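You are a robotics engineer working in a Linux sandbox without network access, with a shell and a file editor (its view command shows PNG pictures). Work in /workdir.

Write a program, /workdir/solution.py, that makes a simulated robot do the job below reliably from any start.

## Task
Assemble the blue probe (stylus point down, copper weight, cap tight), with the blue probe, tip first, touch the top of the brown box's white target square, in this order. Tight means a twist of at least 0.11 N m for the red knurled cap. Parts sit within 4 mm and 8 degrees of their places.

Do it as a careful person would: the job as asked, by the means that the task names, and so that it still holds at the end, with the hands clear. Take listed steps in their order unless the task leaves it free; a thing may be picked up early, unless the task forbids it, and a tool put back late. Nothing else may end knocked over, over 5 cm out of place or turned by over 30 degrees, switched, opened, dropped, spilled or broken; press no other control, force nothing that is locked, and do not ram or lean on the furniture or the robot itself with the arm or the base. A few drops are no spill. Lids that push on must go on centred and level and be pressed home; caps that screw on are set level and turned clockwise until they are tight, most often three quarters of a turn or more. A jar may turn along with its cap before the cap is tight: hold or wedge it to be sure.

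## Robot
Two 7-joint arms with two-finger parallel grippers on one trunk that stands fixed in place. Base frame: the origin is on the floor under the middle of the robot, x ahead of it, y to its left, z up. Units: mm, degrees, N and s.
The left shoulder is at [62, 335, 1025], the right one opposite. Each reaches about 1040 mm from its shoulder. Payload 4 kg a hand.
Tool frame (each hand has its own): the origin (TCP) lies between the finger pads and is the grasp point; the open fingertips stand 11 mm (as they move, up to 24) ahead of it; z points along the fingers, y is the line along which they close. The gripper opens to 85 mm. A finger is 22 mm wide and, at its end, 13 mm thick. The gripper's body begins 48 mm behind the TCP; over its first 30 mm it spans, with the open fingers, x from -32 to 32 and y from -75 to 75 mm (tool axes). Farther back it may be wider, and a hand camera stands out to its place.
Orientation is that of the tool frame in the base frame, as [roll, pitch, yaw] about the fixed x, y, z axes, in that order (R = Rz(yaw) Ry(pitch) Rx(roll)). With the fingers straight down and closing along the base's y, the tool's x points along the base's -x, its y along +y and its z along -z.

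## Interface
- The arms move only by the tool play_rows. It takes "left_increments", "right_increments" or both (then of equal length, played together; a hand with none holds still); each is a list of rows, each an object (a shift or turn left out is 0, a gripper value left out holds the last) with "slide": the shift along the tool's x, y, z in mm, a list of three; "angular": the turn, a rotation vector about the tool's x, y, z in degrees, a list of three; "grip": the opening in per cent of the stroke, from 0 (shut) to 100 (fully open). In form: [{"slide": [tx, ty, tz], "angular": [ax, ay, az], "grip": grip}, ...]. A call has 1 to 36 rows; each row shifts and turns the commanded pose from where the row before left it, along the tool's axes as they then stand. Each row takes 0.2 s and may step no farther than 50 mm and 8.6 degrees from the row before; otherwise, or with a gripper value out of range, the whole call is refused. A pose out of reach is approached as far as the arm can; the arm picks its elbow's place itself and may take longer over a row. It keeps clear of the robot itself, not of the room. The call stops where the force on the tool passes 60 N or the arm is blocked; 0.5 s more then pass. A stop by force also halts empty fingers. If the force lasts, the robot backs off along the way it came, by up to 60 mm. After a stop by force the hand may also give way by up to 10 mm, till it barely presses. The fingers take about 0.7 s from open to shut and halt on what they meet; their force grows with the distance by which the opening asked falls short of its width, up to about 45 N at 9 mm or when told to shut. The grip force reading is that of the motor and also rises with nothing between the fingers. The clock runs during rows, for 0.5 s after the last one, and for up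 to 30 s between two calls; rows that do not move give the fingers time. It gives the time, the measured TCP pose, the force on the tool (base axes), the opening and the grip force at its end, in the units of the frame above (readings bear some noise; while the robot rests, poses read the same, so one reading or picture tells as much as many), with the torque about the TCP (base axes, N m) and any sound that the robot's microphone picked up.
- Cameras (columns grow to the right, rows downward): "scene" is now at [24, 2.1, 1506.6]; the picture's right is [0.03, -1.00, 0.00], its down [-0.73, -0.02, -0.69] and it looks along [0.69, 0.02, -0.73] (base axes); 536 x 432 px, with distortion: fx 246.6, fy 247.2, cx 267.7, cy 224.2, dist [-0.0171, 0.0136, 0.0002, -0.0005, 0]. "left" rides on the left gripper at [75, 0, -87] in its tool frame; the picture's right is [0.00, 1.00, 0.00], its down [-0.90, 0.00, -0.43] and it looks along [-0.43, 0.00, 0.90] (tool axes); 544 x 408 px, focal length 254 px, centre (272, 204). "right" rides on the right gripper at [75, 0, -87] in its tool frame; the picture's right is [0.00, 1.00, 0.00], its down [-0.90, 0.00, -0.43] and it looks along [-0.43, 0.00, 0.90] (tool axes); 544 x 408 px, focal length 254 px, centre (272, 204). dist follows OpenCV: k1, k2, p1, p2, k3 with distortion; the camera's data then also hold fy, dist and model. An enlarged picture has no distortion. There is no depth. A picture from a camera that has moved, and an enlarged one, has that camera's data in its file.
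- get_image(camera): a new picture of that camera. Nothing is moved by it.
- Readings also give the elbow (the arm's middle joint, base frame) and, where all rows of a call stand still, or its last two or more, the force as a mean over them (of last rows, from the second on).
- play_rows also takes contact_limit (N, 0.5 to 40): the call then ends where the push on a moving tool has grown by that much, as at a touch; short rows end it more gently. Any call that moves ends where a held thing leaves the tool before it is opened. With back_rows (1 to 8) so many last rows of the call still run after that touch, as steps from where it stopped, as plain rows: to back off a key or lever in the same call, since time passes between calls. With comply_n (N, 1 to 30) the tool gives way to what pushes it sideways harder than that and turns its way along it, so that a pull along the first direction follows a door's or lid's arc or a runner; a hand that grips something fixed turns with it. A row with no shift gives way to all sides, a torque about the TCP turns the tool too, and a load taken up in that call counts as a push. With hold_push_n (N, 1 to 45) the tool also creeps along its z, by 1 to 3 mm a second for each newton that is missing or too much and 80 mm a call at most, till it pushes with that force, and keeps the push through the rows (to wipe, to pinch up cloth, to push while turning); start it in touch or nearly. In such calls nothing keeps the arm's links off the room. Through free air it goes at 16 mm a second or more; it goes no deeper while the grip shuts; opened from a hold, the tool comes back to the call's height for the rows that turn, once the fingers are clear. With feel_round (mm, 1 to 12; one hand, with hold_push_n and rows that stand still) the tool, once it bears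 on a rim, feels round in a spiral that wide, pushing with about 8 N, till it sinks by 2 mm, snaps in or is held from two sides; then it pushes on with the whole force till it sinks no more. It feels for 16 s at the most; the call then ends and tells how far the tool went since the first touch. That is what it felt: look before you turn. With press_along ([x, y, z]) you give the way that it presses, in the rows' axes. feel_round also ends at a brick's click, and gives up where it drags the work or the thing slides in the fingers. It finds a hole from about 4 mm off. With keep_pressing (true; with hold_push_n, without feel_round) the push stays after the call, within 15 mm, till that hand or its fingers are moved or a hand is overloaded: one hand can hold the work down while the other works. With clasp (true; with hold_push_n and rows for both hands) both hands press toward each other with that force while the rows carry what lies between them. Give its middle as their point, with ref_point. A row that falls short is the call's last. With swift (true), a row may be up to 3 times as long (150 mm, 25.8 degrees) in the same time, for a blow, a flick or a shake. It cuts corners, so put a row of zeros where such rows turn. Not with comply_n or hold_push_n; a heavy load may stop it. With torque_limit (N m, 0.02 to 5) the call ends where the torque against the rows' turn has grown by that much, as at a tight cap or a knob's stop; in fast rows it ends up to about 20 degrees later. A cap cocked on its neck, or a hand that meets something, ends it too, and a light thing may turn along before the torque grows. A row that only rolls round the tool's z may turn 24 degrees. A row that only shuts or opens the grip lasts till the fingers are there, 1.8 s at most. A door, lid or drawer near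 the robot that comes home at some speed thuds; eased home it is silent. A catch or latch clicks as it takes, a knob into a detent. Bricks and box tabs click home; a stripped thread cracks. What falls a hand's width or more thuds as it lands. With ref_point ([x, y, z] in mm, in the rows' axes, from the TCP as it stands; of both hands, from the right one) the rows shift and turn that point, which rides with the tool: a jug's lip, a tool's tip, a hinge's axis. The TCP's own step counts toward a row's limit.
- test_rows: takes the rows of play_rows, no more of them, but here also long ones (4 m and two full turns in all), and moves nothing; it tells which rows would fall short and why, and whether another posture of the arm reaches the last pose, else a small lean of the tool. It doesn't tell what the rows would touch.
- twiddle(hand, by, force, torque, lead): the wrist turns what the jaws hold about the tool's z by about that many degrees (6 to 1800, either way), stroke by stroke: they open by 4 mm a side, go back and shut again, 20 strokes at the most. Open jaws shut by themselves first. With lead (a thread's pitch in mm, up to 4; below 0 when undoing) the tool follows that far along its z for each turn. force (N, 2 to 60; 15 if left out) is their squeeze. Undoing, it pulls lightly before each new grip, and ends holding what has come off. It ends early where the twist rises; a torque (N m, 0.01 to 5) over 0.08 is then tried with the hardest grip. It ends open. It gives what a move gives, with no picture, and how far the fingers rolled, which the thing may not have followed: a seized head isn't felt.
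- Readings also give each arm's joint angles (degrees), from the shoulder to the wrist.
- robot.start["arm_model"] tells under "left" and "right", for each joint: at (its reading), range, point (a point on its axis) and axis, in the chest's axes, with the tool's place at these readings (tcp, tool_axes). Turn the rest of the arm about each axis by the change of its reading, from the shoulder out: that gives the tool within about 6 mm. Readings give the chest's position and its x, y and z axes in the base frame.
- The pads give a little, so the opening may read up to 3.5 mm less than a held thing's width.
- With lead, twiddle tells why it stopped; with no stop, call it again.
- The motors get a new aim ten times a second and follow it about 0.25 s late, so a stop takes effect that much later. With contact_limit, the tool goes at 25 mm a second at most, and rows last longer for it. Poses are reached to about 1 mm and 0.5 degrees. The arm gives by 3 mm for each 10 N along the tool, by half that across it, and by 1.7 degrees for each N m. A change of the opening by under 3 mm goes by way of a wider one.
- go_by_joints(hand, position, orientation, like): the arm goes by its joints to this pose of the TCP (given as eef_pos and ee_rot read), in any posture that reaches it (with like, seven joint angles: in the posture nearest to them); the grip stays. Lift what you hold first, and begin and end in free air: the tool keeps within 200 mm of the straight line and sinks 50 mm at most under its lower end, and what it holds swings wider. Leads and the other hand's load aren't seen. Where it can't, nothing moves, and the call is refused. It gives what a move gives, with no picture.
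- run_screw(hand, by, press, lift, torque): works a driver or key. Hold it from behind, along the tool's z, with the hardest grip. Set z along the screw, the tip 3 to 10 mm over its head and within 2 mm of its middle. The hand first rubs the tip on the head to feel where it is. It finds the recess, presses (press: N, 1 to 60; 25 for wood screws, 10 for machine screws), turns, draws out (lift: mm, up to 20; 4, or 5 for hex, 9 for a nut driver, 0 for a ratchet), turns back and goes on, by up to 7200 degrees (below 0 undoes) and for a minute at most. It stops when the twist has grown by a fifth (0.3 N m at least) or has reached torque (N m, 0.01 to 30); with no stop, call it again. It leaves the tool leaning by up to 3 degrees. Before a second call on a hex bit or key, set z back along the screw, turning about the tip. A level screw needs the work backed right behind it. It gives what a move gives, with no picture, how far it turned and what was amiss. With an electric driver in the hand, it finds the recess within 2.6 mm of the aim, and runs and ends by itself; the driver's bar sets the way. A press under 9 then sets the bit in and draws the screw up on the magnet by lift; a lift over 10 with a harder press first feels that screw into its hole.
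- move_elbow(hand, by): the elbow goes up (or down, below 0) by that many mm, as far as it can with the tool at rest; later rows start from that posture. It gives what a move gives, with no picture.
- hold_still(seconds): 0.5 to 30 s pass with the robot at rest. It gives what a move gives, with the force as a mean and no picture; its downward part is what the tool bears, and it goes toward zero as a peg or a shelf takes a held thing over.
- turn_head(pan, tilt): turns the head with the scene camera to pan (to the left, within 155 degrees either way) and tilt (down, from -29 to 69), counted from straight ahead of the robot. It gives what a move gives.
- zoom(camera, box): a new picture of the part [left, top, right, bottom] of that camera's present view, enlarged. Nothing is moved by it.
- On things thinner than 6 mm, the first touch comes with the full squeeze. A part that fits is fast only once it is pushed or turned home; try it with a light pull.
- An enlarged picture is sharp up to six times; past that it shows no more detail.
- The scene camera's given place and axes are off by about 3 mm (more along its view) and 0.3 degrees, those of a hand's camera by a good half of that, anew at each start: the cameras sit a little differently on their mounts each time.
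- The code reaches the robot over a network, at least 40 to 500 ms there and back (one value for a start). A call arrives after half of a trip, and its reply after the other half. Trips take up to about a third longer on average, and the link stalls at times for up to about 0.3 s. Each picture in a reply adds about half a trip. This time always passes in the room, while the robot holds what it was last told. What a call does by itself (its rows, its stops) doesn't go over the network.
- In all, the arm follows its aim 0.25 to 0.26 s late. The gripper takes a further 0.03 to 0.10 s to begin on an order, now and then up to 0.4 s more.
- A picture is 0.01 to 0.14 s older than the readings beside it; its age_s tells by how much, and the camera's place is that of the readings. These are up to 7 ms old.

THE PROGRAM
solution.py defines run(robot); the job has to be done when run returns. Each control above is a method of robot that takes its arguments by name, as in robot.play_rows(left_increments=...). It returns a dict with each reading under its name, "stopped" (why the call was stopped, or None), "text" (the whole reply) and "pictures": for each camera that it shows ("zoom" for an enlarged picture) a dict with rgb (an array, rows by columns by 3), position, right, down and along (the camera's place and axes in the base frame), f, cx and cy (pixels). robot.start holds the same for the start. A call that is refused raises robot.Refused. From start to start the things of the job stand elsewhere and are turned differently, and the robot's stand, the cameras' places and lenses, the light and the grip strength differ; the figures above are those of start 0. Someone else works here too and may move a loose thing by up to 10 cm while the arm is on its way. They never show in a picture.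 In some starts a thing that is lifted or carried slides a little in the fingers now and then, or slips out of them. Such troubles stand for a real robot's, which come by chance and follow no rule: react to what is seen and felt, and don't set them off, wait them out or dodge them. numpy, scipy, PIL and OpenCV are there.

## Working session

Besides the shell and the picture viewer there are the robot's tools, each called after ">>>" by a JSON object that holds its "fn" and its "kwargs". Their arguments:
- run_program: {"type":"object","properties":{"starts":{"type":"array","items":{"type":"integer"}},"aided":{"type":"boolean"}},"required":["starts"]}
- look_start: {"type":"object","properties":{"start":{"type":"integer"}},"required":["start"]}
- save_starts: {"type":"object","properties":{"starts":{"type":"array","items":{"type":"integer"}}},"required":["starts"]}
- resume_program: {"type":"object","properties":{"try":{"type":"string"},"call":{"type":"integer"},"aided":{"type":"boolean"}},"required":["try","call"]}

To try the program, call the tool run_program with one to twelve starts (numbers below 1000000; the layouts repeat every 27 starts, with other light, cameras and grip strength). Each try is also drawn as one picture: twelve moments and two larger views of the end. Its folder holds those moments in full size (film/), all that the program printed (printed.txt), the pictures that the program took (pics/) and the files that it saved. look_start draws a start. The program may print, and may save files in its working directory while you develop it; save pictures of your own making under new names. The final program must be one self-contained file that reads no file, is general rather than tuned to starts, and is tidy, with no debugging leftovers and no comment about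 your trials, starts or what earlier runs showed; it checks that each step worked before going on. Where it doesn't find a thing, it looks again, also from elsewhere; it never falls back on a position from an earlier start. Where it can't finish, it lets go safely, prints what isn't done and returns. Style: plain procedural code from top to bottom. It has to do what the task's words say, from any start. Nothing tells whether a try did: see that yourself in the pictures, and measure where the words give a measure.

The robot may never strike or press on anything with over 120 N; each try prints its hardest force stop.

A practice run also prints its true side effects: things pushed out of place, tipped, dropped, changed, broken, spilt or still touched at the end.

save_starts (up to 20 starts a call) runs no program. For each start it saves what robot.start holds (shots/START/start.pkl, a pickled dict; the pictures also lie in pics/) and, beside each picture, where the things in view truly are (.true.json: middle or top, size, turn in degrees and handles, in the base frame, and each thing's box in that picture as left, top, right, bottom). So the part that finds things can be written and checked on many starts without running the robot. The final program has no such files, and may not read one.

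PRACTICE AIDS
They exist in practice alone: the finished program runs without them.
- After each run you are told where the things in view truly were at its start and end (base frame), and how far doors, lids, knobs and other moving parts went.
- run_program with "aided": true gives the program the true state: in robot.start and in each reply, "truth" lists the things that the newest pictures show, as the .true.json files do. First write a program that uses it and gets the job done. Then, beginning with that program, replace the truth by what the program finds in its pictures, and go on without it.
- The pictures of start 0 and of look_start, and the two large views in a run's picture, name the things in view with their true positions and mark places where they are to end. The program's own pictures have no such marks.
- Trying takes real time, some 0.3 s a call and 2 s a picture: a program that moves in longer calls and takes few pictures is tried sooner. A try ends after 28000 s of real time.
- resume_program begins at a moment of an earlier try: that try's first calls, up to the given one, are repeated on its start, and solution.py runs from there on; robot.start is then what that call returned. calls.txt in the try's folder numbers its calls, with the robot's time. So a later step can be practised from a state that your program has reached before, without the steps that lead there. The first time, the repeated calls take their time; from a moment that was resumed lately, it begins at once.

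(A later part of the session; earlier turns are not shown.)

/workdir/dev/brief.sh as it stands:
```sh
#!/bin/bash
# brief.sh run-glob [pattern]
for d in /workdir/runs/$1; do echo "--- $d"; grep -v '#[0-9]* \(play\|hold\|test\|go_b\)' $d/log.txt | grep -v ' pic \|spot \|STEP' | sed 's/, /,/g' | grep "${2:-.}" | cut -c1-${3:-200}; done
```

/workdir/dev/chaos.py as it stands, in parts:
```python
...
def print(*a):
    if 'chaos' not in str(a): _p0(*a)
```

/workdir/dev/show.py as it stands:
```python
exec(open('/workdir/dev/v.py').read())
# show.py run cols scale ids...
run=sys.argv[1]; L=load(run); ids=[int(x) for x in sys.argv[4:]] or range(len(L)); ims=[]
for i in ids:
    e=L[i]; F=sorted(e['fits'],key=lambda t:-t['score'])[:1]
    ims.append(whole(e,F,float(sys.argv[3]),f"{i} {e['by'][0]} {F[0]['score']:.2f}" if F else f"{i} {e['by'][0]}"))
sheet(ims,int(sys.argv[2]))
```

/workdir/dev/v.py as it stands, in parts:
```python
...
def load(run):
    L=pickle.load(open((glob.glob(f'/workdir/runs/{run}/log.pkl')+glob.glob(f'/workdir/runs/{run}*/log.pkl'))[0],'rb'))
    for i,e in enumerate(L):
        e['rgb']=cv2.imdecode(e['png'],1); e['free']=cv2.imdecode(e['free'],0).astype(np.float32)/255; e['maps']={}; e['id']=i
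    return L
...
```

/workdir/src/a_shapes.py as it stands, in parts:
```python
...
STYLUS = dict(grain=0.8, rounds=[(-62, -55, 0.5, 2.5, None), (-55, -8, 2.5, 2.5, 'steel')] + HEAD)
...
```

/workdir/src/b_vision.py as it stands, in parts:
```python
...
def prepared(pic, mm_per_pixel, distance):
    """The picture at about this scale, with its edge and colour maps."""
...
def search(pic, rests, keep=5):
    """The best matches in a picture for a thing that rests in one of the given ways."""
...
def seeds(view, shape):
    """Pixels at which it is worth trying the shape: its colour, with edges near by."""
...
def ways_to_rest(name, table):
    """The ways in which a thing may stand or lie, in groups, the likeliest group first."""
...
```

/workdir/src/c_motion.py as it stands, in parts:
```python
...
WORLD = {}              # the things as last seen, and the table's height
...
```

>>> {"fn": "run_program", "kwargs": {"starts": [3,6,7,8], "aided": true}}

```text
start 3: the program ran to its end; ended at 1255 s after 446 calls; force stops 0; side effects: none; picture: runs/025_start3/film.png
truly, at the start (base frame, mm): steel stylus middle [579.0, -42.0, 839.0], turned -140.0 degrees; copper weight middle [538.0, -76.0, 844.0], turned -140.0 degrees; red knurled cap middle [658.0, -38.0, 809.0], turned 131.0 degrees; blue probe middle [636.0, 57.0, 879.0], turned -135.0 degrees; white target square middle [730.0, 210.0, 862.0], turned -49.0 degrees; red test square middle [569.0, -293.0, 809.0], turned -37.0 degrees; grey stylus rack middle [558.0, -59.0, 818.0], turned -140.0 degrees; grey sample tray middle [619.0, -300.0, 810.0], turned -45.0 degrees
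truly, at the end (base frame, mm): steel stylus middle [588.0, 64.0, 808.0], turned 64.0 degrees; copper weight middle [590.0, -197.0, 807.0], turned -50.0 degrees; red knurled cap middle [696.0, 12.0, 809.0], turned 131.0 degrees; blue probe middle [636.0, 57.0, 879.0], turned -135.0 degrees; white target square middle [730.0, 210.0, 862.0], turned -49.0 degrees
truly, parts that move: blue camera button slides from 0 (shut) to 4 (open) mm: -0 at the start, -0 to -0 on the way, -0 at the end; green start button slides from 0 (shut) to 4 (open) mm: -0 at the start, -0 to -0 on the way, -0 at the end; black stop button slides from 0 (shut) to 4 (open) mm: -0 at the start, -0 to -0 on the way, -0 at the end; white reset button slides from 0 (shut) to 4 (open) mm: -0 at the start, -0 to -0 on the way, -0 at the end
304s Setback: the right hand was stopped on its way down
463s Setback: the right hand was stopped: stopped in row 4 (right hand): the held thing left the tool; the commanded pose is now the measured one
463s Setback: the right hand was stopped: stopped in row 1 (right hand): the held thing left the tool; the commanded pose is now the measured one
721s Setback: the stylus had to be pushed into the open
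1002s Setback: the left hand was stopped on its way down
1061s Setback: the left hand was stopped on its way down
1124s Setback: the left hand was stopped on its way down
1183s Setback: the stylus is no longer where it was
1246s Setback: the right hand was stopped on its way down
GAVE UP {'stylus': 0}
enough
446 calls 90 pics real 1816s cpu 454s

start 6: the program ran to its end; ended at 2671 s after 534 calls; force stops 0; side effects: none; picture: runs/025_start6/film.png
truly, at the start (base frame, mm): steel stylus middle [629.0, -38.0, 839.0], turned -134.0 degrees; copper weight middle [592.0, -76.0, 844.0], turned -134.0 degrees; red knurled cap middle [444.0, -56.0, 809.0], turned -75.0 degrees; blue probe middle [566.0, -14.0, 879.0], turned -135.0 degrees; white target square middle [758.0, 160.0, 862.0], turned -96.0 degrees; green test triangle middle [611.0, -205.0, 807.0], turned -25.0 degrees; red test square middle [499.0, -364.0, 809.0], turned -37.0 degrees; grey stylus rack middle [610.0, -58.0, 818.0], turned -134.0 degrees; grey sample tray middle [548.0, -371.0, 810.0], turned -45.0 degrees; brass test cylinder middle [693.0, -226.0, 820.0], turned -45.0 degrees; blue test disc middle [598.0, -378.0, 810.0], turned -45.0 degrees; aluminium gauge cube middle [672.0, -304.0, 815.0], turned -57.0 degrees
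truly, at the end (base frame, mm): steel stylus middle [584.0, 3.0, 811.0], turned -119.0 degrees; copper weight middle [593.0, -77.0, 844.0], turned -136.0 degrees; red knurled cap middle [444.0, -56.0, 809.0], turned -75.0 degrees; blue probe middle [566.0, -14.0, 879.0], turned -135.0 degrees; white target square middle [758.0, 160.0, 862.0], turned -96.0 degrees
truly, parts that move: blue camera button slides from 0 (shut) to 4 (open) mm: -0 at the start, -0 to -0 on the way, -0 at the end; white reset button slides from 0 (shut) to 4 (open) mm: -0 at the start, -0 to -0 on the way, -0 at the end; black stop button slides from 0 (shut) to 4 (open) mm: -0 at the start, -0 to -0 on the way, -0 at the end; red emergency stop slides from 0 (shut) to 7 (open) mm: 0 at the start, 0 to 0 on the way, 0 at the end; black direction switch turns from 0 (shut) to 90 (open) degrees: 90 at the start, 90 to 90 on the way, 90 at the end; green start button slides from 0 (shut) to 4 (open) mm: -0 at the start, -0 to -0 on the way, -0 at the end; red power switch turns from 0 (shut) to 90 (open) degrees: 90 at the start, 90 to 90 on the way, 90 at the end
912s Setback: the stylus had to be pushed into the open
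1199s Setback: the stylus had to be pushed into the open
SEARCH GAVE UP {'stylus': 1}
enough
534 calls 106 pics real 5516s cpu 2547s

start 7: the program ran to its end; ended at 3642 s after 796 calls; force stops 0; side effects: tp stylus on the floor; picture: runs/025_start7/film.png
truly, at the start (base frame, mm): steel stylus middle [561.0, 59.0, 839.0], turned -106.0 degrees; copper weight middle [547.0, 8.0, 844.0], turned -106.0 degrees; red knurled cap middle [753.0, 197.0, 809.0], turned 26.0 degrees; blue probe middle [660.0, 140.0, 879.0], turned -90.0 degrees; white target square middle [601.0, 277.0, 862.0], turned -75.0 degrees; green target square middle [594.0, 364.0, 862.0], turned -101.0 degrees; blue target square middle [642.0, 323.0, 862.0], turned -93.0 degrees; brown test box middle [615.0, 321.0, 830.0], turned -93.0 degrees; grey stylus rack middle [554.0, 33.0, 818.0], turned -106.0 degrees
truly, at the end (base frame, mm): steel stylus middle [-186.0, -430.0, 5.0], turned -172.0 degrees; copper weight middle [547.0, 9.0, 844.0], turned -106.0 degrees; red knurled cap middle [753.0, 197.0, 809.0], turned 26.0 degrees; blue probe middle [660.0, 140.0, 879.0], turned -90.0 degrees; white target square middle [601.0, 277.0, 862.0], turned -75.0 degrees; grey stylus rack middle [554.0, 34.0, 818.0], turned -107.0 degrees; red test square middle [860.0, -155.0, 809.0], turned 8.0 degrees; green test triangle middle [827.0, 37.0, 807.0], turned 20.0 degrees; grey sample tray middle [900.0, -125.0, 810.0], turned 0.0 degrees; blue test disc middle [940.0, -95.0, 810.0], turned 0.0 degrees; aluminium gauge cube middle [940.0, 10.0, 815.0], turned -12.0 degrees; brass test cylinder middle [900.0, 80.0, 820.0], turned 0.0 degrees
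truly, parts that move: blue camera button slides from 0 (shut) to 4 (open) mm: -0 at the start, -0 to -0 on the way, -0 at the end; red power switch turns from 0 (shut) to 90 (open) degrees: 90 at the start, 90 to 90 on the way, 90 at the end; red emergency stop slides from 0 (shut) to 7 (open) mm: 0 at the start, 0 to 0 on the way, 0 at the end; black direction switch turns from 0 (shut) to 90 (open) degrees: 90 at the start, 90 to 90 on the way, 90 at the end; white reset button slides from 0 (shut) to 4 (open) mm: -0 at the start, -0 to -0 on the way, -0 at the end; black stop button slides from 0 (shut) to 4 (open) mm: -0 at the start, -0 to -0 on the way, -0 at the end; green start button slides from 0 (shut) to 4 (open) mm: -0 at the start, -0 to -0 on the way, -0 at the end
298s Setback: the stylus had to be pushed into the open
398s Setback: the stylus had to be laid down for a new grip
510s Setback: the stylus had to be laid down for a new grip
626s Setback: the stylus had to be laid down for a new grip
842s Setback: the stylus had to be laid down for a new grip
2390s Setback: the fingers did not close on the stylus
SEARCH GAVE UP {'stylus': 0}
enough
796 calls 151 pics real 6952s cpu 3062s

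start 8: the program ran to its end; ended at 574 s after 201 calls; force stops 0; side effects: none; picture: runs/025_start8/film.png
truly, at the start (base frame, mm): steel stylus middle [711.0, 26.0, 839.0], turned -145.0 degrees; copper weight middle [668.0, -4.0, 844.0], turned -145.0 degrees; red knurled cap middle [567.0, 70.0, 809.0], turned 146.0 degrees; blue probe middle [636.0, 57.0, 879.0], turned -135.0 degrees; white target square middle [796.0, 257.0, 862.0], turned -64.0 degrees; red test square middle [569.0, -293.0, 809.0], turned -37.0 degrees; grey sample tray middle [619.0, -300.0, 810.0], turned -45.0 degrees; green test triangle middle [682.0, -134.0, 807.0], turned -25.0 degrees; blue test disc middle [668.0, -307.0, 810.0], turned -45.0 degrees
truly, at the end (base frame, mm): steel stylus middle [699.0, 9.0, 835.0], turned 168.0 degrees; copper weight middle [674.0, -2.0, 842.0], turned -133.0 degrees; red knurled cap middle [567.0, 70.0, 809.0], turned 146.0 degrees; blue probe middle [636.0, 57.0, 879.0], turned -135.0 degrees; white target square middle [796.0, 257.0, 862.0], turned -64.0 degrees
truly, parts that move: blue camera button slides from 0 (shut) to 4 (open) mm: -0 at the start, -0 to -0 on the way, -0 at the end; green start button slides from 0 (shut) to 4 (open) mm: -0 at the start, -0 to -0 on the way, -0 at the end
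202s Setback: the right hand was stopped on its way down
297s Setback: the left hand was stopped on its way down
395s Setback: the right hand was stopped on its way down
473s Setback: the stylus is no longer where it was
567s Setback: the right hand was stopped on its way down
GAVE UP {'stylus': 4}
enough
201 calls 44 pics real 793s cpu 190s
```

```bash
cd /workdir; b(){ dev/brief.sh "$1" . 170 | grep -v 'uppermost\|calib\|chaos\|changed\|REFUSED' | sed 's/ z \[.*//; s/PRINT Setback://; s/stylus p/p/' | tail -n +5; }; b 025_start8; b 025_start3
```

```text
 117.8 CHAOS drop stylus [714.6,28.1,1010.9]
 184.3 inspect [723.0,11.0,825.0] p[681.2,-12.3,837.9] tilt 82.7 score 0.49 ERR[-1.9,0.3,-0.5] truetilt 85
 184.3 plan_grasp 3.6 right [676.0,-19.5,857.1]
 184.3 plan_shift 0.0 right [677.1,-17.9,857.0]
 202.5  the right hand was stopped on its way down
 271.9 inspect [723.0,11.0,825.0] p[681.2,-12.2,837.9] tilt 82.3 score 0.47 ERR[-1.8,0.2,-0.7] truetilt 85
 271.9 plan_grasp 3.5 left [676.0,-19.2,857.1]
 271.9 plan_shift 0.0 right [677.1,-17.8,857.0]
 296.7  the left hand was stopped on its way down
 370.9 inspect [723.0,11.0,825.0] p[681.0,-12.0,837.9] tilt 83.5 score 0.45 ERR[-1.1,-0.2,-0.1] truetilt 85
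 370.9 plan_grasp 7.7 right [675.2,-19.1,857.0]
 370.9 plan_shift 0.0 right [676.6,-17.4,857.0]
 394.7  the right hand was stopped on its way down
 457.5 inspect [723.0,11.0,825.0] p[681.2,-12.1,837.9] tilt 82.7 score 0.48 ERR[-1.9,0.5,-0.5] truetilt 85
 457.5 plan_grasp 7.6 right [676.0,-19.3,857.1]
 457.5 plan_shift 0.9 right [674.8,-20.8,856.7]
 472.8  the stylus is no longer where it was
 543.6 inspect [723.0,11.0,825.0] p[681.0,-12.3,837.9] tilt 82.3 score 0.47 ERR[-2.1,0.2,-0.7] truetilt 85
 543.6 plan_grasp 7.7 right [675.8,-19.4,857.1]
 543.6 plan_shift 1.2 right [669.5,-27.9,854.2]
 566.7  the right hand was stopped on its way down
 120.3 CHAOS drop stylus [582.1,-38.1,1012.7]
 273.6 inspect [604.0,-43.0,826.0] None
 286.5 inspect [552.0,-77.0,826.0] p[538.4,-75.1,829.4] tilt 11.0 score 0.42 ERR[-62.8,-152.2,-6.1] truetilt 93
 286.5 plan_grasp 30.5 right [529.7,-82.3,849.7]
 304.4  the right hand was stopped on its way down
 426.4 inspect [553.0,-77.0,826.0] p[580.6,93.4,807.7] tilt 92.9 score 0.60 ERR[-0.4,-0.5,0.1] truetilt 93
 426.4 plan_grasp 0.9 right [575.0,100.4,825.5]
 426.4 plan_shift 0.1 left [576.3,98.8,826.8]
 460.5 lifted [-7.6,-0.0,17.7] 90.1 true_inhand[-8.1,0.3,17.6]
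 462.6  the right hand was stopped: stopped in row 4 (right hand): the held thing left the tool; the commanded pose is now the measured one
 463.4  the right hand was stopped: stopped in row 1 (right hand): the held thing left the tool; the commanded pose is now the measured one
 515.0 inspect [564.0,86.0,826.0] p[578.4,107.6,808.1] tilt 82.6 score 0.67 ERR[-0.5,0.8,-0.4] truetilt 85
 515.0 plan_grasp 0.5 left [578.0,116.4,827.2]
 515.0 plan_shift 0.1 left [578.2,110.9,826.8]
 542.4 lifted [-7.4,0.0,19.1] 79.8 true_inhand[-8.3,0.8,18.5]
 557.6 CHAOS drop stylus [578.3,-42.3,1011.7]
 599.3 inspect [612.0,-45.0,826.0] p[578.5,-44.8,866.6] tilt 0.9 score 0.69 ERR[0.6,-0.4,0.6] truetilt 2
 599.3 plan_grasp 0.0 left [574.6,-40.2,888.1]
 625.7 lifted [-1.0,0.0,21.2] 20.5 true_inhand[-2.0,-0.1,21.1]
 629.2 CHAOS drop stylus [627.4,34.8,1011.9]
 697.1 inspect [575.0,-4.0,826.0] p[606.3,-15.1,808.1] tilt 82.1 score 0.56 ERR[0.8,-0.3,-0.6] truetilt 85
 697.1 plan_grasp 61.7 right [616.5,-20.6,828.0]
 697.1 plan_shift 67.2 right [612.4,-18.4,827.1]
 697.1 plan_push 18.3 left [637.4,-15.1,827.6]
 721.4  the stylus had to be pushed into the open
 803.9 inspect [627.0,-36.0,826.0] p[532.7,10.6,808.1] tilt 82.3 score 0.63 ERR[0.8,-0.8,-0.5] truetilt 85
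 803.9 plan_grasp 0.5 right [541.2,8.5,827.2]
 803.9 plan_shift 0.1 left [532.7,10.6,825.9]
 833.5 lifted [-8.4,0.0,19.8] 79.9 true_inhand[-9.3,0.3,20.9]
 845.2 CHAOS drop stylus [585.8,-27.7,1012.8]
 971.9 inspect [544.0,-81.0,826.0] p[537.1,-77.8,828.8] tilt 4.0 score 0.40 ERR[-51.4,-139.9,-6.2] truetilt 93
 971.9 plan_grasp 31.2 left [543.8,-72.2,850.0]
1002.1  the left hand was stopped on its way down
1035.9 inspect [543.0,-81.0,826.0] p[537.0,-76.6,829.9] tilt 9.2 score 0.39 ERR[-53.0,-144.4,-4.7] truetilt 93
1035.9 plan_grasp 29.8 left [530.3,-82.2,851.2]
1061.2  the left hand was stopped on its way down
1096.5 inspect [544.0,-81.0,826.0] p[536.6,-76.9,829.0] tilt 9.4 score 0.38 ERR[-53.4,-144.8,-5.6] truetilt 93
1096.5 plan_grasp 35.8 left [543.3,-71.3,850.2]
1123.6  the left hand was stopped on its way down
1160.5 inspect [544.0,-81.0,826.0] p[537.0,-76.7,830.6] tilt 10.1 score 0.40 ERR[-54.1,-144.3,-4.0] truetilt 93
1160.5 plan_grasp 26.7 right [526.8,-85.3,849.4]
1183.2  the stylus is no longer where it was
1219.3 inspect [543.0,-81.0,826.0] p[537.1,-76.5,830.7] tilt 9.8 score 0.42 ERR[-53.8,-144.1,-4.0] truetilt 93
1219.3 plan_grasp 27.3 right [532.5,-89.1,849.4]
1246.2  the right hand was stopped on its way down
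```

```bash
cd /workdir; b(){ dev/brief.sh "$1" . 170 | grep -v 'uppermost\|calib\|chaos\|changed\|REFUSED' | sed 's/ z \[.*//; s/PRINT Setback://; s/stylus p/p/' | tail -n +5; }; b 025_start6 | head -42;  b 025_start7 | head -60
```

```text
 118.1 CHAOS drop stylus [595.3,-23.8,1011.7]
 324.1 inspect [658.0,-40.0,825.0] None
 520.5 inspect [590.0,-21.0,825.0] None
 578.8 inspect [417.0,-336.0,825.0] p[417.8,-365.1,807.8] tilt 83.5 score 0.53 ERR[0.5,-0.6,-0.3] truetilt 85
 578.8 plan_grasp 1.5 right [412.8,-372.7,826.9]
 578.8 plan_shift 5.5 right [411.9,-374.1,826.5]
 599.8 lifted [-7.9,0.0,19.5] 79.8 true_inhand[-8.6,0.2,19.7]
 614.4 CHAOS drop stylus [628.0,-37.3,1012.1]
 661.1 inspect [668.0,-39.0,825.0] p[623.1,-36.9,866.3] tilt 4.7 score 0.54 ERR[-1.0,-0.0,0.4] truetilt 7
 661.1 plan_grasp 0.2 left [617.9,-33.9,887.8]
 678.5 lifted [-2.3,0.0,22.1] 15.3 true_inhand[-4.2,-0.4,24.2]
 681.7 CHAOS drop stylus [630.6,-34.9,1012.5]
 778.2 inspect [658.0,-40.0,825.0] p[657.8,-168.9,807.8] tilt 81.9 score 0.62 ERR[1.2,-1.3,-1.0] truetilt 85
 778.2 plan_grasp 0.0 right [665.4,-173.0,827.0]
 778.2 plan_shift 0.0 right [657.8,-168.9,825.6]
 799.8 lifted [-8.4,-0.0,19.0] 79.8 true_inhand[-9.4,-0.4,17.4]
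 811.4 CHAOS drop stylus [588.9,-22.6,1012.3]
 879.7 inspect [574.0,13.0,825.0] p[590.4,15.2,812.6] tilt 84.9 score 0.58 ERR[1.5,0.3,-0.8] truetilt 85
 879.7 plan_grasp 29.7 left [590.9,27.7,832.2]
 879.7 plan_shift 24.3 left [591.1,34.6,828.8]
 879.7 plan_push 8.5 left [623.0,5.3,833.4]
 911.6  the stylus had to be pushed into the open
1049.2 inspect [556.0,14.0,825.0] None
1166.1 inspect [590.0,15.0,813.0] p[572.5,17.4,807.8] tilt 83.6 score 0.48 ERR[-0.4,1.0,-6.2] truetilt 85
1166.1 plan_grasp 91.5 right [566.6,27.9,827.6]
1166.1 plan_shift 70.0 left [563.0,34.3,824.1]
1166.1 plan_push 21.2 left [605.6,25.1,828.6]
1198.8  the stylus had to be pushed into the open
1379.7 inspect [544.0,11.0,825.0] None
1542.0 inspect [572.0,17.0,808.0] None
1712.4 inspect [629.0,-54.0,825.0] None
1883.5 inspect [357.0,-113.0,866.0] None
2059.1 inspect [698.0,103.0,808.0] None
2230.6 inspect [416.0,-167.0,856.0] None
2453.1 inspect [490.0,-150.0,859.0] None
2632.6 inspect [868.0,207.0,859.0] None
 120.6 CHAOS drop stylus [562.7,59.7,1012.4]
 153.9 inspect [601.0,64.0,826.0] p[564.3,62.3,866.6] tilt 5.2 score 0.64 ERR[1.0,0.3,0.7] truetilt 7
 153.9 plan_grasp 0.0 left [559.2,65.3,888.1]
 171.8 lifted [-1.9,-0.0,22.1] 20.8 true_inhand[-2.5,2.3,23.4]
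 174.4 CHAOS drop stylus [579.5,72.1,1013.4]
 272.6 inspect [587.0,61.0,826.0] p[610.6,160.7,808.2] tilt 82.4 score 0.63 ERR[-0.1,-1.1,-0.4] truetilt 85
 272.6 plan_grasp 86.9 left [604.6,147.8,828.0]
 272.6 plan_shift 49.9 right [602.5,143.1,824.4]
 272.6 plan_push 10.0 left [602.9,127.5,829.0]
 298.1  the stylus had to be pushed into the open
 359.5 inspect [612.0,199.0,826.0] p[613.7,190.4,808.1] tilt 83.1 score 0.64 ERR[0.6,-0.7,-0.1] truetilt 85
 359.5 plan_grasp 33.3 left [602.9,180.8,827.9]
 359.5 plan_shift 5.6 left [602.6,180.4,825.9]
 398.3  the stylus had to be laid down for a new grip
 467.9 inspect [733.0,60.0,826.0] p[737.1,46.6,808.1] tilt 83.8 score 0.58 ERR[-0.0,-1.4,0.2] truetilt 85
 467.9 plan_grasp 7.1 left [728.1,38.5,827.9]
 467.9 plan_shift 0.1 right [729.1,39.4,826.9]
 509.5  the stylus had to be laid down for a new grip
 579.2 inspect [737.0,57.0,826.0] p[740.2,43.3,808.1] tilt 79.6 score 0.66 ERR[-1.3,-0.7,-1.7] truetilt 85
 579.2 plan_grasp 5.3 left [732.3,36.0,828.2]
 579.2 plan_shift 1.2 left [732.2,35.9,826.9]
 625.8  the stylus had to be laid down for a new grip
 695.7 inspect [690.0,36.0,826.0] p[692.1,18.8,808.1] tilt 82.8 score 0.60 ERR[0.4,-0.6,-0.2] truetilt 85
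 695.7 plan_grasp 2.2 left [686.0,12.3,827.3]
 695.7 plan_shift 0.0 right [687.4,13.8,827.2]
 727.2 lifted [-8.3,-0.0,18.8] 80.0 true_inhand[-9.4,-0.1,18.2]
 741.7 CHAOS drop stylus [614.9,105.6,1012.5]
 804.7 inspect [580.0,104.0,826.0] p[573.9,109.4,808.2] tilt 86.0 score 0.61 ERR[-0.4,-0.4,1.3] truetilt 85
 804.7 plan_grasp 14.9 right [564.1,110.8,827.2]
 804.7 plan_shift 7.6 left [577.2,108.9,826.9]
 842.1  the stylus had to be laid down for a new grip
 893.3 inspect [527.0,113.0,826.0] p[520.8,118.1,808.1] tilt 85.4 score 0.59 ERR[-0.6,-0.5,1.0] truetilt 85
 893.3 plan_grasp 1.5 right [511.1,119.4,827.2]
 893.3 plan_shift 0.4 right [520.8,118.1,825.9]
 925.2 lifted [-7.5,-0.0,19.6] 79.6 true_inhand[-7.7,0.3,21.0]
 943.7 CHAOS drop stylus [618.7,104.4,1012.5]
1048.6 inspect [580.0,63.0,826.0] p[554.4,51.9,838.1] tilt 84.5 score 0.58 ERR[0.9,-0.6,1.5] truetilt 83
1048.6 plan_grasp 0.4 left [547.6,45.4,857.2]
1048.6 plan_shift 0.0 left [554.4,51.9,855.9]
1076.3 lifted [-7.5,-0.0,18.2] 80.2 true_inhand[-7.7,-0.3,19.0]
1089.7 CHAOS drop stylus [620.1,106.3,1014.0]
1286.8 inspect [586.0,61.0,826.0] None
1449.9 inspect [604.0,106.0,826.0] None
1695.4 inspect [925.0,-169.0,868.0] None
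1886.0 inspect [966.0,-176.0,838.0] None
2040.4 inspect [572.0,-56.0,860.0] None
2107.3 inspect [721.0,153.0,862.0] None
2245.2 inspect [641.0,-56.0,859.0] None
2371.9 inspect [554.0,-107.0,838.0] p[622.1,-137.6,805.2] tilt 18.3 score 0.74 ERR[801.7,286.8,774.6] truetilt 85
2371.9 plan_grasp 0.0 right [622.7,-137.0,827.6]
2371.9 plan_shift 0.0 right [622.1,-137.6,823.0]
2389.9  the fingers did not close on the stylus
2580.1 inspect [586.0,62.0,826.0] None
2714.5 inspect [622.0,-138.0,805.0] None
2954.4 inspect [930.0,-123.0,868.0] None
3135.1 inspect [972.0,-129.0,838.0] None
3317.8 inspect [572.0,-56.0,858.0] None
3492.9 inspect [572.0,-127.0,860.0] None
3642.0 inspect [699.0,-133.0,867.0] None
```

```bash
cd /workdir; cat > dev/t29.py <<'EOF'
exec(open('/workdir/dev/v.py').read())
for f in ('c_motion','d_look','e_handle'): exec(open(f'/workdir/src/{f}.py').read())
import cProfile,pstats
L=load('025_start6'); E=[e for e in L if e['by'][1]=='inspect']; e=E[2]; WORLD.update(e['world'])
print(e['id'],len(E))
pr=cProfile.Profile(); pr.enable()
for g in ways_to_rest('stylus',WORLD['table']):
    t0=time.process_time(); r=search(e,g); print(len(g),time.process_time()-t0,r[0]['score'])
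pr.disable(); pstats.Stats(pr).sort_stats('cumtime').print_stats(12)
v=prepared(e,0.8*1.3,230); print(v['sides'].shape,len(seeds(v,STYLUS)))
EOF
python dev/t29.py | cut -c1-150; grep -n 'pic \|inspect' runs/025_start6/log.txt | sed -n '68,96p' | cut -c1-70 | tr '\n' ';' | sed 's/look_from_above<inspect<locate//g'
```

```text
17 69
1 0.6743690769999999 0.27646200983168084
180 33.892786208 0.3228214295073234
135 24.069979247 0.5099935010776846
         7828716 function calls (7828701 primitive calls) in 67.535 seconds

   Ordered by: cumulative time
   List reduced from 197 to 12 due to restriction <12>

   ncalls  tottime  percall  cumtime  percall filename:lineno(function)
        3    0.668    0.223   67.525   22.508 <string>:137(search)
     6335    0.965    0.000   63.271    0.010 <string>:61(likeness)
     6410    0.883    0.000   35.333    0.006 <string>:48(edges_in)
     6410    6.273    0.001   33.339    0.005 <string>:78(outline)
    12670   14.861    0.001   15.002    0.001 <string>:66(pixels_of)
    38410    1.866    0.000    9.403    0.000 <string>:82(ring)
    25415    0.126    0.000    8.800    0.000 <string>:33(sample)
    25415    8.174    0.000    8.174    0.000 {remap}
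    47566    2.071    0.000    6.578    0.000 <string>:86(line)
     6410    3.587    0.001    5.431    0.001 <string>:67(within)


(144, 192, 3) 3265
311:1166.1 inspect [590.0, 15.0, 813.0] stylus p[572.5, 17.4, 807.8] t;327:1214.4 pic 59 right uppermost_part<insert<insert_stylus;331:1220.2 pic 60 scene survey<pictures_near<spot;333:1220.2 pic 61 scene survey<look_around<insert;338:1229.6 pic 62 left ;341:1265.0 pic 63 left ;346:1307.3 pic 64 right ;351:1344.3 pic 65 left ;356:1379.7 pic 66 right ;357:1379.7 inspect [544.0, 11.0, 825.0] None;362:1396.1 pic 67 left ;365:1432.5 pic 68 left ;370:1463.8 pic 69 right ;374:1494.7 pic 70 right ;378:1542.0 pic 71 right ;379:1542.0 inspect [572.0, 17.0, 808.0] None;382:1576.2 pic 72 right ;387:1618.6 pic 73 left ;392:1652.3 pic 74 right ;397:1694.4 pic 75 left ;402:1712.4 pic 76 right ;403:1712.4 inspect [629.0, -54.0, 825.0] None;406:1721.4 pic 77 scene survey<pictures_near<places_to_look;409:1729.6 pic 78 right ;412:1766.0 pic 79 right ;415:1801.3 pic 80 right ;419:1844.3 pic 81 right ;423:1883.5 pic 82 right ;424:1883.5 inspect [357.0, -113.0, 866.0] None;
```

```bash
cd /workdir; python dev/show.py 025_start6 4 0.62 62 63 64 65 67 68 69 70 72 73 78 79
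```

```text
(no output)
```

View /workdir/pics/a.png

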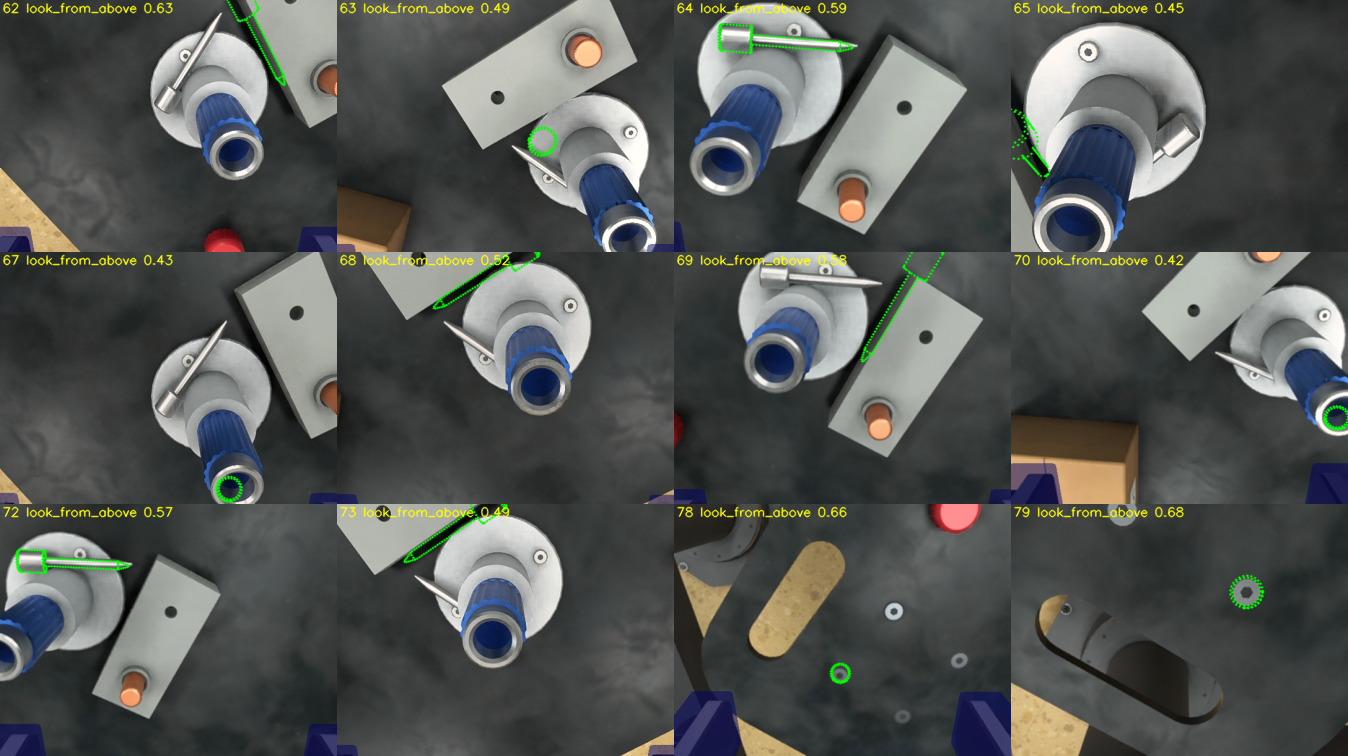

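```bash
cd /workdir; ls; wc -l src/*.py; cat build.sh; cat src/a_shapes.py
```

```text
build.sh
dev
pics
runs
shots
solution.py
src
start0
survey.py
  121 src/a_shapes.py
  199 src/b_vision.py
  238 src/c_motion.py
  283 src/d_look.py
  452 src/e_handle.py
  211 src/f_job.py
 1504 total
#!/bin/bash
cd /workdir; cat src/?_*.py > solution.py
[ "$1" = final ] || cat dev/harness.py >> solution.py
python -c "exec(open('solution.py').read())" && wc -l solution.py
"""Assemble the blue probe and touch the white target square with its tip.

Units are mm, degrees and N. A "thing" is a dict with a shape, a place p and axes R;
the third axis of a part points to the end that is up once the probe is assembled.
"""
from itertools import product

import cv2
import numpy as np
from scipy.spatial.transform import Rotation

UP = np.array([0.0, 0.0, 1.0])

# Shapes are made of round sections (z0, z1, r0, r1, colour), blocks (low corner, high
# corner, colour) and further visible rings (z, r). "grain" is their finest detail.
HEAD = [(-8, 7, 6.8, 6.8, 'steel'), (7, 8, 6.8, 5.9, None)]
BARREL = [(-28, 18, 12.85, 12.85, 'blue')]
STYLUS = dict(grain=0.8, rounds=[(-62, -55, 0.5, 2.5, None), (-55, -8, 2.5, 2.5, 'steel')] + HEAD)
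RACKED_STYLUS = dict(grain=0.8, rounds=[(-36, -8, 2.5, 2.5, 'steel')] + HEAD)
STYLUS_HEAD = dict(grain=0.8, rounds=HEAD)
WEIGHT = dict(grain=0.8, rounds=[(-14, -13, 5.9, 6.8, None), (-13, 13, 6.8, 6.8, 'copper'), (13, 14, 6.8, 5.9, None)])
CAP = dict(grain=1.0, rings=[(-9.5, 11.6)], rounds=[(-9.5, 6.3, 15.6, 15.6, 'red'), (6.3, 9.6, 15.6, 12.8, None)])
OPEN_PROBE = dict(grain=1.2, rings=[(29, 8.7)],
                  rounds=[(-88, -83, 39.8, 39.8, None), (-83, -28, 18.9, 18.9, 'steel'),
                          (18, 28.2, 11.2, 11.2, None), (28.2, 29, 11.2, 10.5, None)] + BARREL)
CLOSED_PROBE = dict(grain=1.0,
                    rounds=[(-78, -71, 0.5, 2.5, None), (-71, -48, 2.5, 2.5, None),
                            (-48, -46, 6.5, 8.3, None), (-46, -28, 8.3, 8.3, None),
                            (18.5, 34.3, 15.6, 15.6, 'red'), (34.3, 37.6, 15.6, 12.8, None)] + BARREL)
BOX = dict(grain=2.5, blocks=[((-75, -55, -60), (75, 55, 0), 'brown')])
SQUARE = dict(grain=1.0, blocks=[((-12.5, -12.5, -5), (12.5, 12.5, 0), 'white')])

# Heights over the probe's origin: its mouth, and the cap's middle when set on and when tight.
MOUTH, CAP_SET, CAP_TIGHT = 29, 33, 28


# ---------------------------------------------------------------- geometry

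def unit(v):
    return v / np.maximum(np.linalg.norm(v, axis=-1, keepdims=True), 1e-9)


def turn(vector):
    return Rotation.from_rotvec(vector, degrees=True).as_matrix()


def turn_between(R0, R1):
    return Rotation.from_matrix(R0.T @ R1).as_rotvec(degrees=True)


def tilted(heading, tilt):
    """Axes whose z leans from straight up toward the heading."""
    return turn(UP * heading) @ turn([0, tilt, 0])


def project(pic, points):
    d = (points - pic['position']) @ pic['axes']
    return d[..., :2] / np.maximum(d[..., 2:], 1) * pic['f'] + pic['centre']


def point_at(pic, pixels, height):
    """Where the rays through these pixels meet a level plane."""
    rays = np.insert((pixels - pic['centre']) / pic['f'], 2, 1, axis=-1) @ pic['axes'].T
    return pic['position'] + rays * (height - pic['position'][2]) / np.minimum(rays[..., 2:], -0.05)


def within(shape, points, margin=0.0):
    x, y, z = np.moveaxis(points, -1, 0)
    hit = np.zeros(z.shape, bool)
    for z0, z1, r0, r1, _ in shape.get('rounds', ()):
        radius = np.interp(z, (z0, z1), (r0, r1))
        hit |= (z > z0 - margin) & (z < z1 + margin) & (np.hypot(x, y) < radius + margin)
    for low, high, _ in shape.get('blocks', ()):
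        hit |= np.all((points > np.subtract(low, margin)) & (points < np.add(high, margin)), axis=-1)
    return hit


def outline(shape, eye):
    """Points on the edges that show from the eye, their directions, and coloured spots."""
    step, curves = 2.2 * shape['grain'], []

    def ring(z, r, *paint):
        a = np.linspace(0, 2 * np.pi, int(6.3 * r / step) + 1, endpoint=False)
        curves.append((np.c_[r * np.cos(a), r * np.sin(a), z + 0 * a], np.c_[-np.sin(a), np.cos(a), 0 * a], *paint))

    def line(a, b, *paint):
        count = int(np.linalg.norm(b - a) / step) + 1
        share = (np.arange(count)[:, None] + 0.5) / count
        curves.append((a + share * (b - a), np.tile(unit(b - a), (count, 1)), *paint))

    rims = set()
    for z, r in shape.get('rings', ()):
        ring(z, r, None, None)
    for z0, z1, r0, r1, colour in shape.get('rounds', ()):
        paint = colour, UP * (z0 + z1) / 2
        for rim in {(z0, r0), (z1, r1)} - rims:
            ring(*rim, *paint)
            rims.add(rim)
        graze = (r0 + (r1 - r0) * (eye[2] - z0) / (z1 - z0)) / max(np.hypot(*eye[:2]), 1e-6)
        if abs(graze) < 1:
            for a in np.arctan2(eye[1], eye[0]) + np.arccos(graze) * np.array([-1, 1]):
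                out = np.array([np.cos(a), np.sin(a), 0])
                line(r0 * out + z0 * UP, r1 * out + z1 * UP, *paint)
    for low, high, colour in shape.get('blocks', ()):
        corners = block_corners(low, high)
        for i, j in ((i, i + k) for i in range(8) for k in (1, 2, 4) if not i & k):
            line(corners[i], corners[j], colour, corners.mean(axis=0))

    every = np.vstack([c[0] for c in curves])
    sight = every[:, None] + unit(eye - every)[:, None] * np.geomspace(0.5, 70, 14)[:, None]
    shows = ~within(shape, sight, -0.02).any(axis=1)
    spots = {}
    for (points, _, colour, middle), seen in zip(curves, np.split(shows, np.cumsum([len(c[0]) for c in curves]))):
        if colour and seen.any():
            spots.setdefault(colour, []).extend(0.7 * points[seen][::2] + 0.3 * middle)
    return every[shows], np.vstack([c[1] for c in curves])[shows], {c: np.array(s) for c, s in spots.items()}


def block_corners(low, high):
    return np.array([[x, y, z] for x in (low[0], high[0]) for y in (low[1], high[1]) for z in (low[2], high[2])], float)
```

```bash
cd /workdir; cat src/b_vision.py
```

```text
# ---------------------------------------------------------------- reading pictures

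def colour_maps(rgb):
    hue, saturation, value = cv2.split(cv2.cvtColor(rgb.astype(np.float32) / 255, cv2.COLOR_RGB2HSV))

    def ramp(x, no, yes):
        return np.clip((x - no) / (yes - no), 0, 1)

    def tint(middle, width, least):
        off = np.abs((hue - middle + 180) % 360 - 180)
        return ramp(off, width + 6, width) * ramp(saturation, least - 0.12, least) * ramp(value, 0.06, 0.12)

    grey = ramp(saturation, 0.42, 0.28)
    return dict(red=tint(354, 12, 0.35), copper=tint(21, 9, 0.35), brown=tint(32, 12, 0.3),
                blue=tint(221, 14, 0.3), steel=grey, white=grey * ramp(value, 0.5, 0.7))


def white_balance(rgb):
    """Gains that make the darkest quarter of a picture, the black table and the shadows, grey."""
    pixels = cv2.blur(rgb, (5, 5)).reshape(-1, 3).astype(float)
    dark = pixels[pixels.max(axis=1) <= np.percentile(pixels.max(axis=1), 25)].mean(axis=0)
    return np.clip(dark.mean() / dark * [1, 1.02, 0.98], 0.8, 1.25)


def edge_tensor(rgb, blur):
    """Per pixel: the squared contrast, and its direction as a doubled angle."""
    image = cv2.GaussianBlur(np.sqrt(rgb.astype(np.float32) + 10), (0, 0), blur)
    gx, gy = (cv2.Sobel(image, cv2.CV_32F, *d, scale=blur / 8) for d in ((1, 0), (0, 1)))
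    return np.dstack([(gx * gx + gy * gy).mean(axis=2), (gx * gx - gy * gy).mean(axis=2), 2 * (gx * gy).mean(axis=2)])


def sample(image, pixels):
    return cv2.remap(image, pixels.astype(np.float32), None, cv2.INTER_LINEAR)


def prepared(pic, mm_per_pixel, distance):
    """The picture at about this scale, with its edge and colour maps."""
    scale = min(1, 2 ** (round(2 * np.log2(distance / pic['f'] / mm_per_pixel)) / 2))
    if scale not in pic['maps']:
        rgb, free = (cv2.resize(pic[k], None, fx=scale, fy=scale, interpolation=cv2.INTER_AREA) for k in ('rgb', 'free'))
        tensor = edge_tensor(rgb, 0.8) * free[..., None]
        sides = tensor / (tensor[..., :1] + 0.1 ** 2)
        pic['maps'][scale] = dict(free=free, tensor=tensor, sides=sides, colours=colour_maps(rgb))
    return dict(pic, f=pic['f'] * scale, centre=(pic['centre'] + 0.5) * scale - 0.5, **pic['maps'][scale])


def edges_in(pic, thing):
    """A thing's edge points (in its own axes), their pixels and normals, and its coloured spots."""
    p, R = thing['p'], thing['R']
    points, tangents, spots = outline(thing['shape'], (pic['position'] - p) @ R)
    pixels = project(pic, p + points @ R.T)
    along = unit(project(pic, p + (points + 0.1 * tangents) @ R.T) - pixels)
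    return points, pixels, along[:, ::-1] * [1, -1], spots


def doubled(normals):
    return np.c_[normals[:, 0] ** 2 - normals[:, 1] ** 2, 2 * normals[:, 0] * normals[:, 1]]


def likeness(view, thing, places):
    """How well edges and colours agree (0 to 1) with the thing put at each of these places."""
    points, _, normals, spots = edges_in(view, thing)
    origins = ((places - view['position']) @ view['axes']).astype(np.float32)

    def pixels_of(local):
        d = origins[:, None] + (local @ thing['R'].T @ view['axes']).astype(np.float32)
        return d[..., :2] * (np.float32(view['f']) / d[..., 2:]) + view['centre'].astype(np.float32)

    pixels = pixels_of(points)
    score = np.einsum('pnk,nk->p', sample(view['sides'], pixels)[..., 1:], doubled(normals))
    score /= np.maximum(sample(view['free'], pixels).sum(axis=1), 0.7 * len(points))
    for colour, local in spots.items():
        pixels = pixels_of(local)
        free = sample(view['free'], pixels)
        share = (sample(view['colours'][colour], pixels) * free).sum(axis=1) / (free.sum(axis=1) + 0.1)
        score *= np.minimum(1, share / 0.55)
    return score


def judge(pic, thing):
    view = prepared(pic, thing['shape']['grain'] / 2, np.linalg.norm(thing['p'] - pic['position']))
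    return float(likeness(view, thing, thing['p'][None])[0])


def nearest_edges(pic, thing, reach):
    """For a thing's edge points: the edge in the picture that lies within this many mm."""
    distance = np.linalg.norm(thing['p'] - pic['position'])
    view = prepared(pic, reach / 4, distance)
    points, pixels, normals, _ = edges_in(view, thing)
    mm = distance / view['f']
    steps = np.linspace(-1, 1, 25) * max(reach / mm, 2)
    tensor = sample(view['tensor'], pixels[:, None] + steps[:, None] * normals[:, None])
    across = np.sqrt(np.maximum(np.einsum('nsk,nk->ns', tensor[..., 1:], doubled(normals)), 0))
    peaks = (across[:, 1:-1] >= across[:, :-2]) & (across[:, 1:-1] > across[:, 2:])
    merit = peaks * across[:, 1:-1] / (across[:, 1:-1] + 0.3) * (1 - 0.7 * np.linspace(-1, 1, 25)[1:-1] ** 2)
    best, rows = merit.argmax(axis=1) + 1, np.arange(len(points))
    before, at, after = (across[rows, best + k] for k in (-1, 0, 1))
    offset = steps[best] + (steps[1] - steps[0]) * np.clip((after - before) / (4 * at - 2 * (before + after) + 1e-6), -1, 1)
    found = (pixels + offset[:, None] * normals - view['centre']) / view['f']
    return points, found, normals * distance, merit.max(axis=1) / len(points)


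def adjust(arrange, spread, reaches):
    """Fit the values x so that the things in arrange(x), a list of (picture, thing), meet
    the pictures' edges. The spread tells how far each value may be from zero."""
    spread = np.array(spread, float)
    x = np.zeros(len(spread))
    for reach in reaches:
        matches = [nearest_edges(pic, thing, reach) for pic, thing in arrange(x)]

        def misses(x):
            return np.concatenate([
                (((project(pic, thing['p'] + points @ thing['R'].T) - pic['centre']) / pic['f'] - found) * normals).sum(axis=1)
                for (pic, thing), (points, found, normals, _) in zip(arrange(x), matches)])

        miss, trust = misses(x), np.concatenate([m[3] for m in matches]) * 70 / reach ** 2
        slope = np.column_stack([(misses(x + 0.01 * e) - miss) / 0.01 for e in np.eye(len(x))])
        change = np.zeros(len(x))
        for _ in range(5):
            weighted = slope.T * trust / (1 + ((miss + slope @ change) / (reach / 3)) ** 2)
            change = -np.linalg.solve(weighted @ slope + np.diag(spread ** -2), weighted @ miss + x / spread ** 2)
        x += change
    return x


def refine(thing, pics, spread, reaches=(3, 3, 2, 1.5, 1), axes=np.eye(3)):
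    """The thing fitted to the pictures. The spread bounds its shifts and turns along the axes."""
    def moved(x):
        return dict(thing, p=thing['p'] + axes @ x[:3], R=turn(axes @ x[3:]) @ thing['R'])

    reaches = np.array(reaches) * thing['shape']['grain']
    x = adjust(lambda x: [(pic, moved(x)) for pic in pics], spread, reaches)
    return dict(moved(x), score=min(judge(pic, moved(x)) for pic in pics), surprise=np.sum((x / spread) ** 2))


def search(pic, rests, keep=5):
    """The best matches in a picture for a thing that rests in one of the given ways."""
    guesses = []
    for rest in rests:
        shape, height = rest['shape'], rest['p'][2]
        view = prepared(pic, shape['grain'] * 1.3, np.linalg.norm(point_at(pic, middle_of(pic), height) - pic['position']))
        pixels = seeds(view, shape)
        cells = (pixels * 5 / view['f']).astype(int) @ [1, 1000]
        for cell in np.unique(cells):
            places = point_at(view, pixels[cells == cell], height)
            score = likeness(view, dict(rest, p=places.mean(axis=0)), places)
            guesses.append(dict(rest, p=places[score.argmax()], score=score.max()))
    guesses.sort(key=lambda g: -g['score'])
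    fits = [refine(g, [pic], g['spread']) for g in guesses[:keep]]
    return sorted(fits, key=lambda g: -g['score'])


def middle_of(pic):
    return np.array(pic['rgb'].shape[1::-1]) / 2


def seeds(view, shape):
    """Pixels at which it is worth trying the shape: its colour, with edges near by."""
    colour = [part[-1] for part in shape.get('rounds', shape.get('blocks')) if part[-1]][-1]
    likely = cv2.blur(view['colours'][colour], (5, 5)) > 0.3
    if colour == 'steel':
        likely &= cv2.blur(view['sides'][..., 0], (15, 15)) > 0.25
    return np.argwhere(likely[::2, ::2])[:, ::-1] * 2.0


def ways_to_rest(name, table):
    """The ways in which a thing may stand or lie, in groups, the likeliest group first."""
    def rests(shape, heights, headings, tilt, sway, give=0.5):
        return [dict(shape=shape, p=UP * (table + h), R=tilted(a, tilt), spread=(9, 9, give, sway, sway, 15))
                for h in heights for a in headings]

    def level(shape, height, headings, tilt, sway):
        """On the table, the rack or the box."""
        return rests(shape, [height, height + 30, height + 60], headings, tilt, sway)

    def leaning(shape, height, step, tilts):
        return [rest for tilt in tilts for rest in rests(shape, [height], range(0, 360, step), tilt, 10, 15)]

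    if name == 'stylus':
        return [rests(RACKED_STYLUS, [66], [0], 0, 4), level(STYLUS, 7.5, range(0, 360, 6), 83, 4),
                leaning(STYLUS, 60, 8, (20, 35, 55))]
    if name == 'stuck stylus':
        return [rests(STYLUS_HEAD, [126], [0], 0, 6)]
    if name == 'stuck weight':
        return [rests(WEIGHT, [130], [0], 0, 6, 2)]
    if name == 'weight':
        return [level(WEIGHT, 14, [0], 0, 1) + level(WEIGHT, 6.8, range(0, 180, 15), 90, 2),
                leaning(WEIGHT, 25, 20, (30, 60))]
    if name == 'cap':
        return [level(CAP, 9.5, [0], 0, 1) + rests(CAP, [120], [0], 0, 3, 3) + level(CAP, 9.5, [0], 180, 1)
                + rests(CAP, [15.6], range(0, 360, 15), 90, 2), leaning(CAP, 25, 30, (25, 55, 125, 155))]
    if name == 'stand':
        return [rests(OPEN_PROBE, [88], [0], 0, 0.1)]
    if name == 'probe':
        return [level(CLOSED_PROBE, 14.3, range(0, 360, 6), 86, 4), leaning(CLOSED_PROBE, 60, 8, (20, 40, 60))]
    if name == 'box':
        return [rests(BOX, [60], range(0, 180, 5), 0, 0.1)]
    return [rests(SQUARE, [66], range(0, 90, 10), 0, 8, 2)]
```

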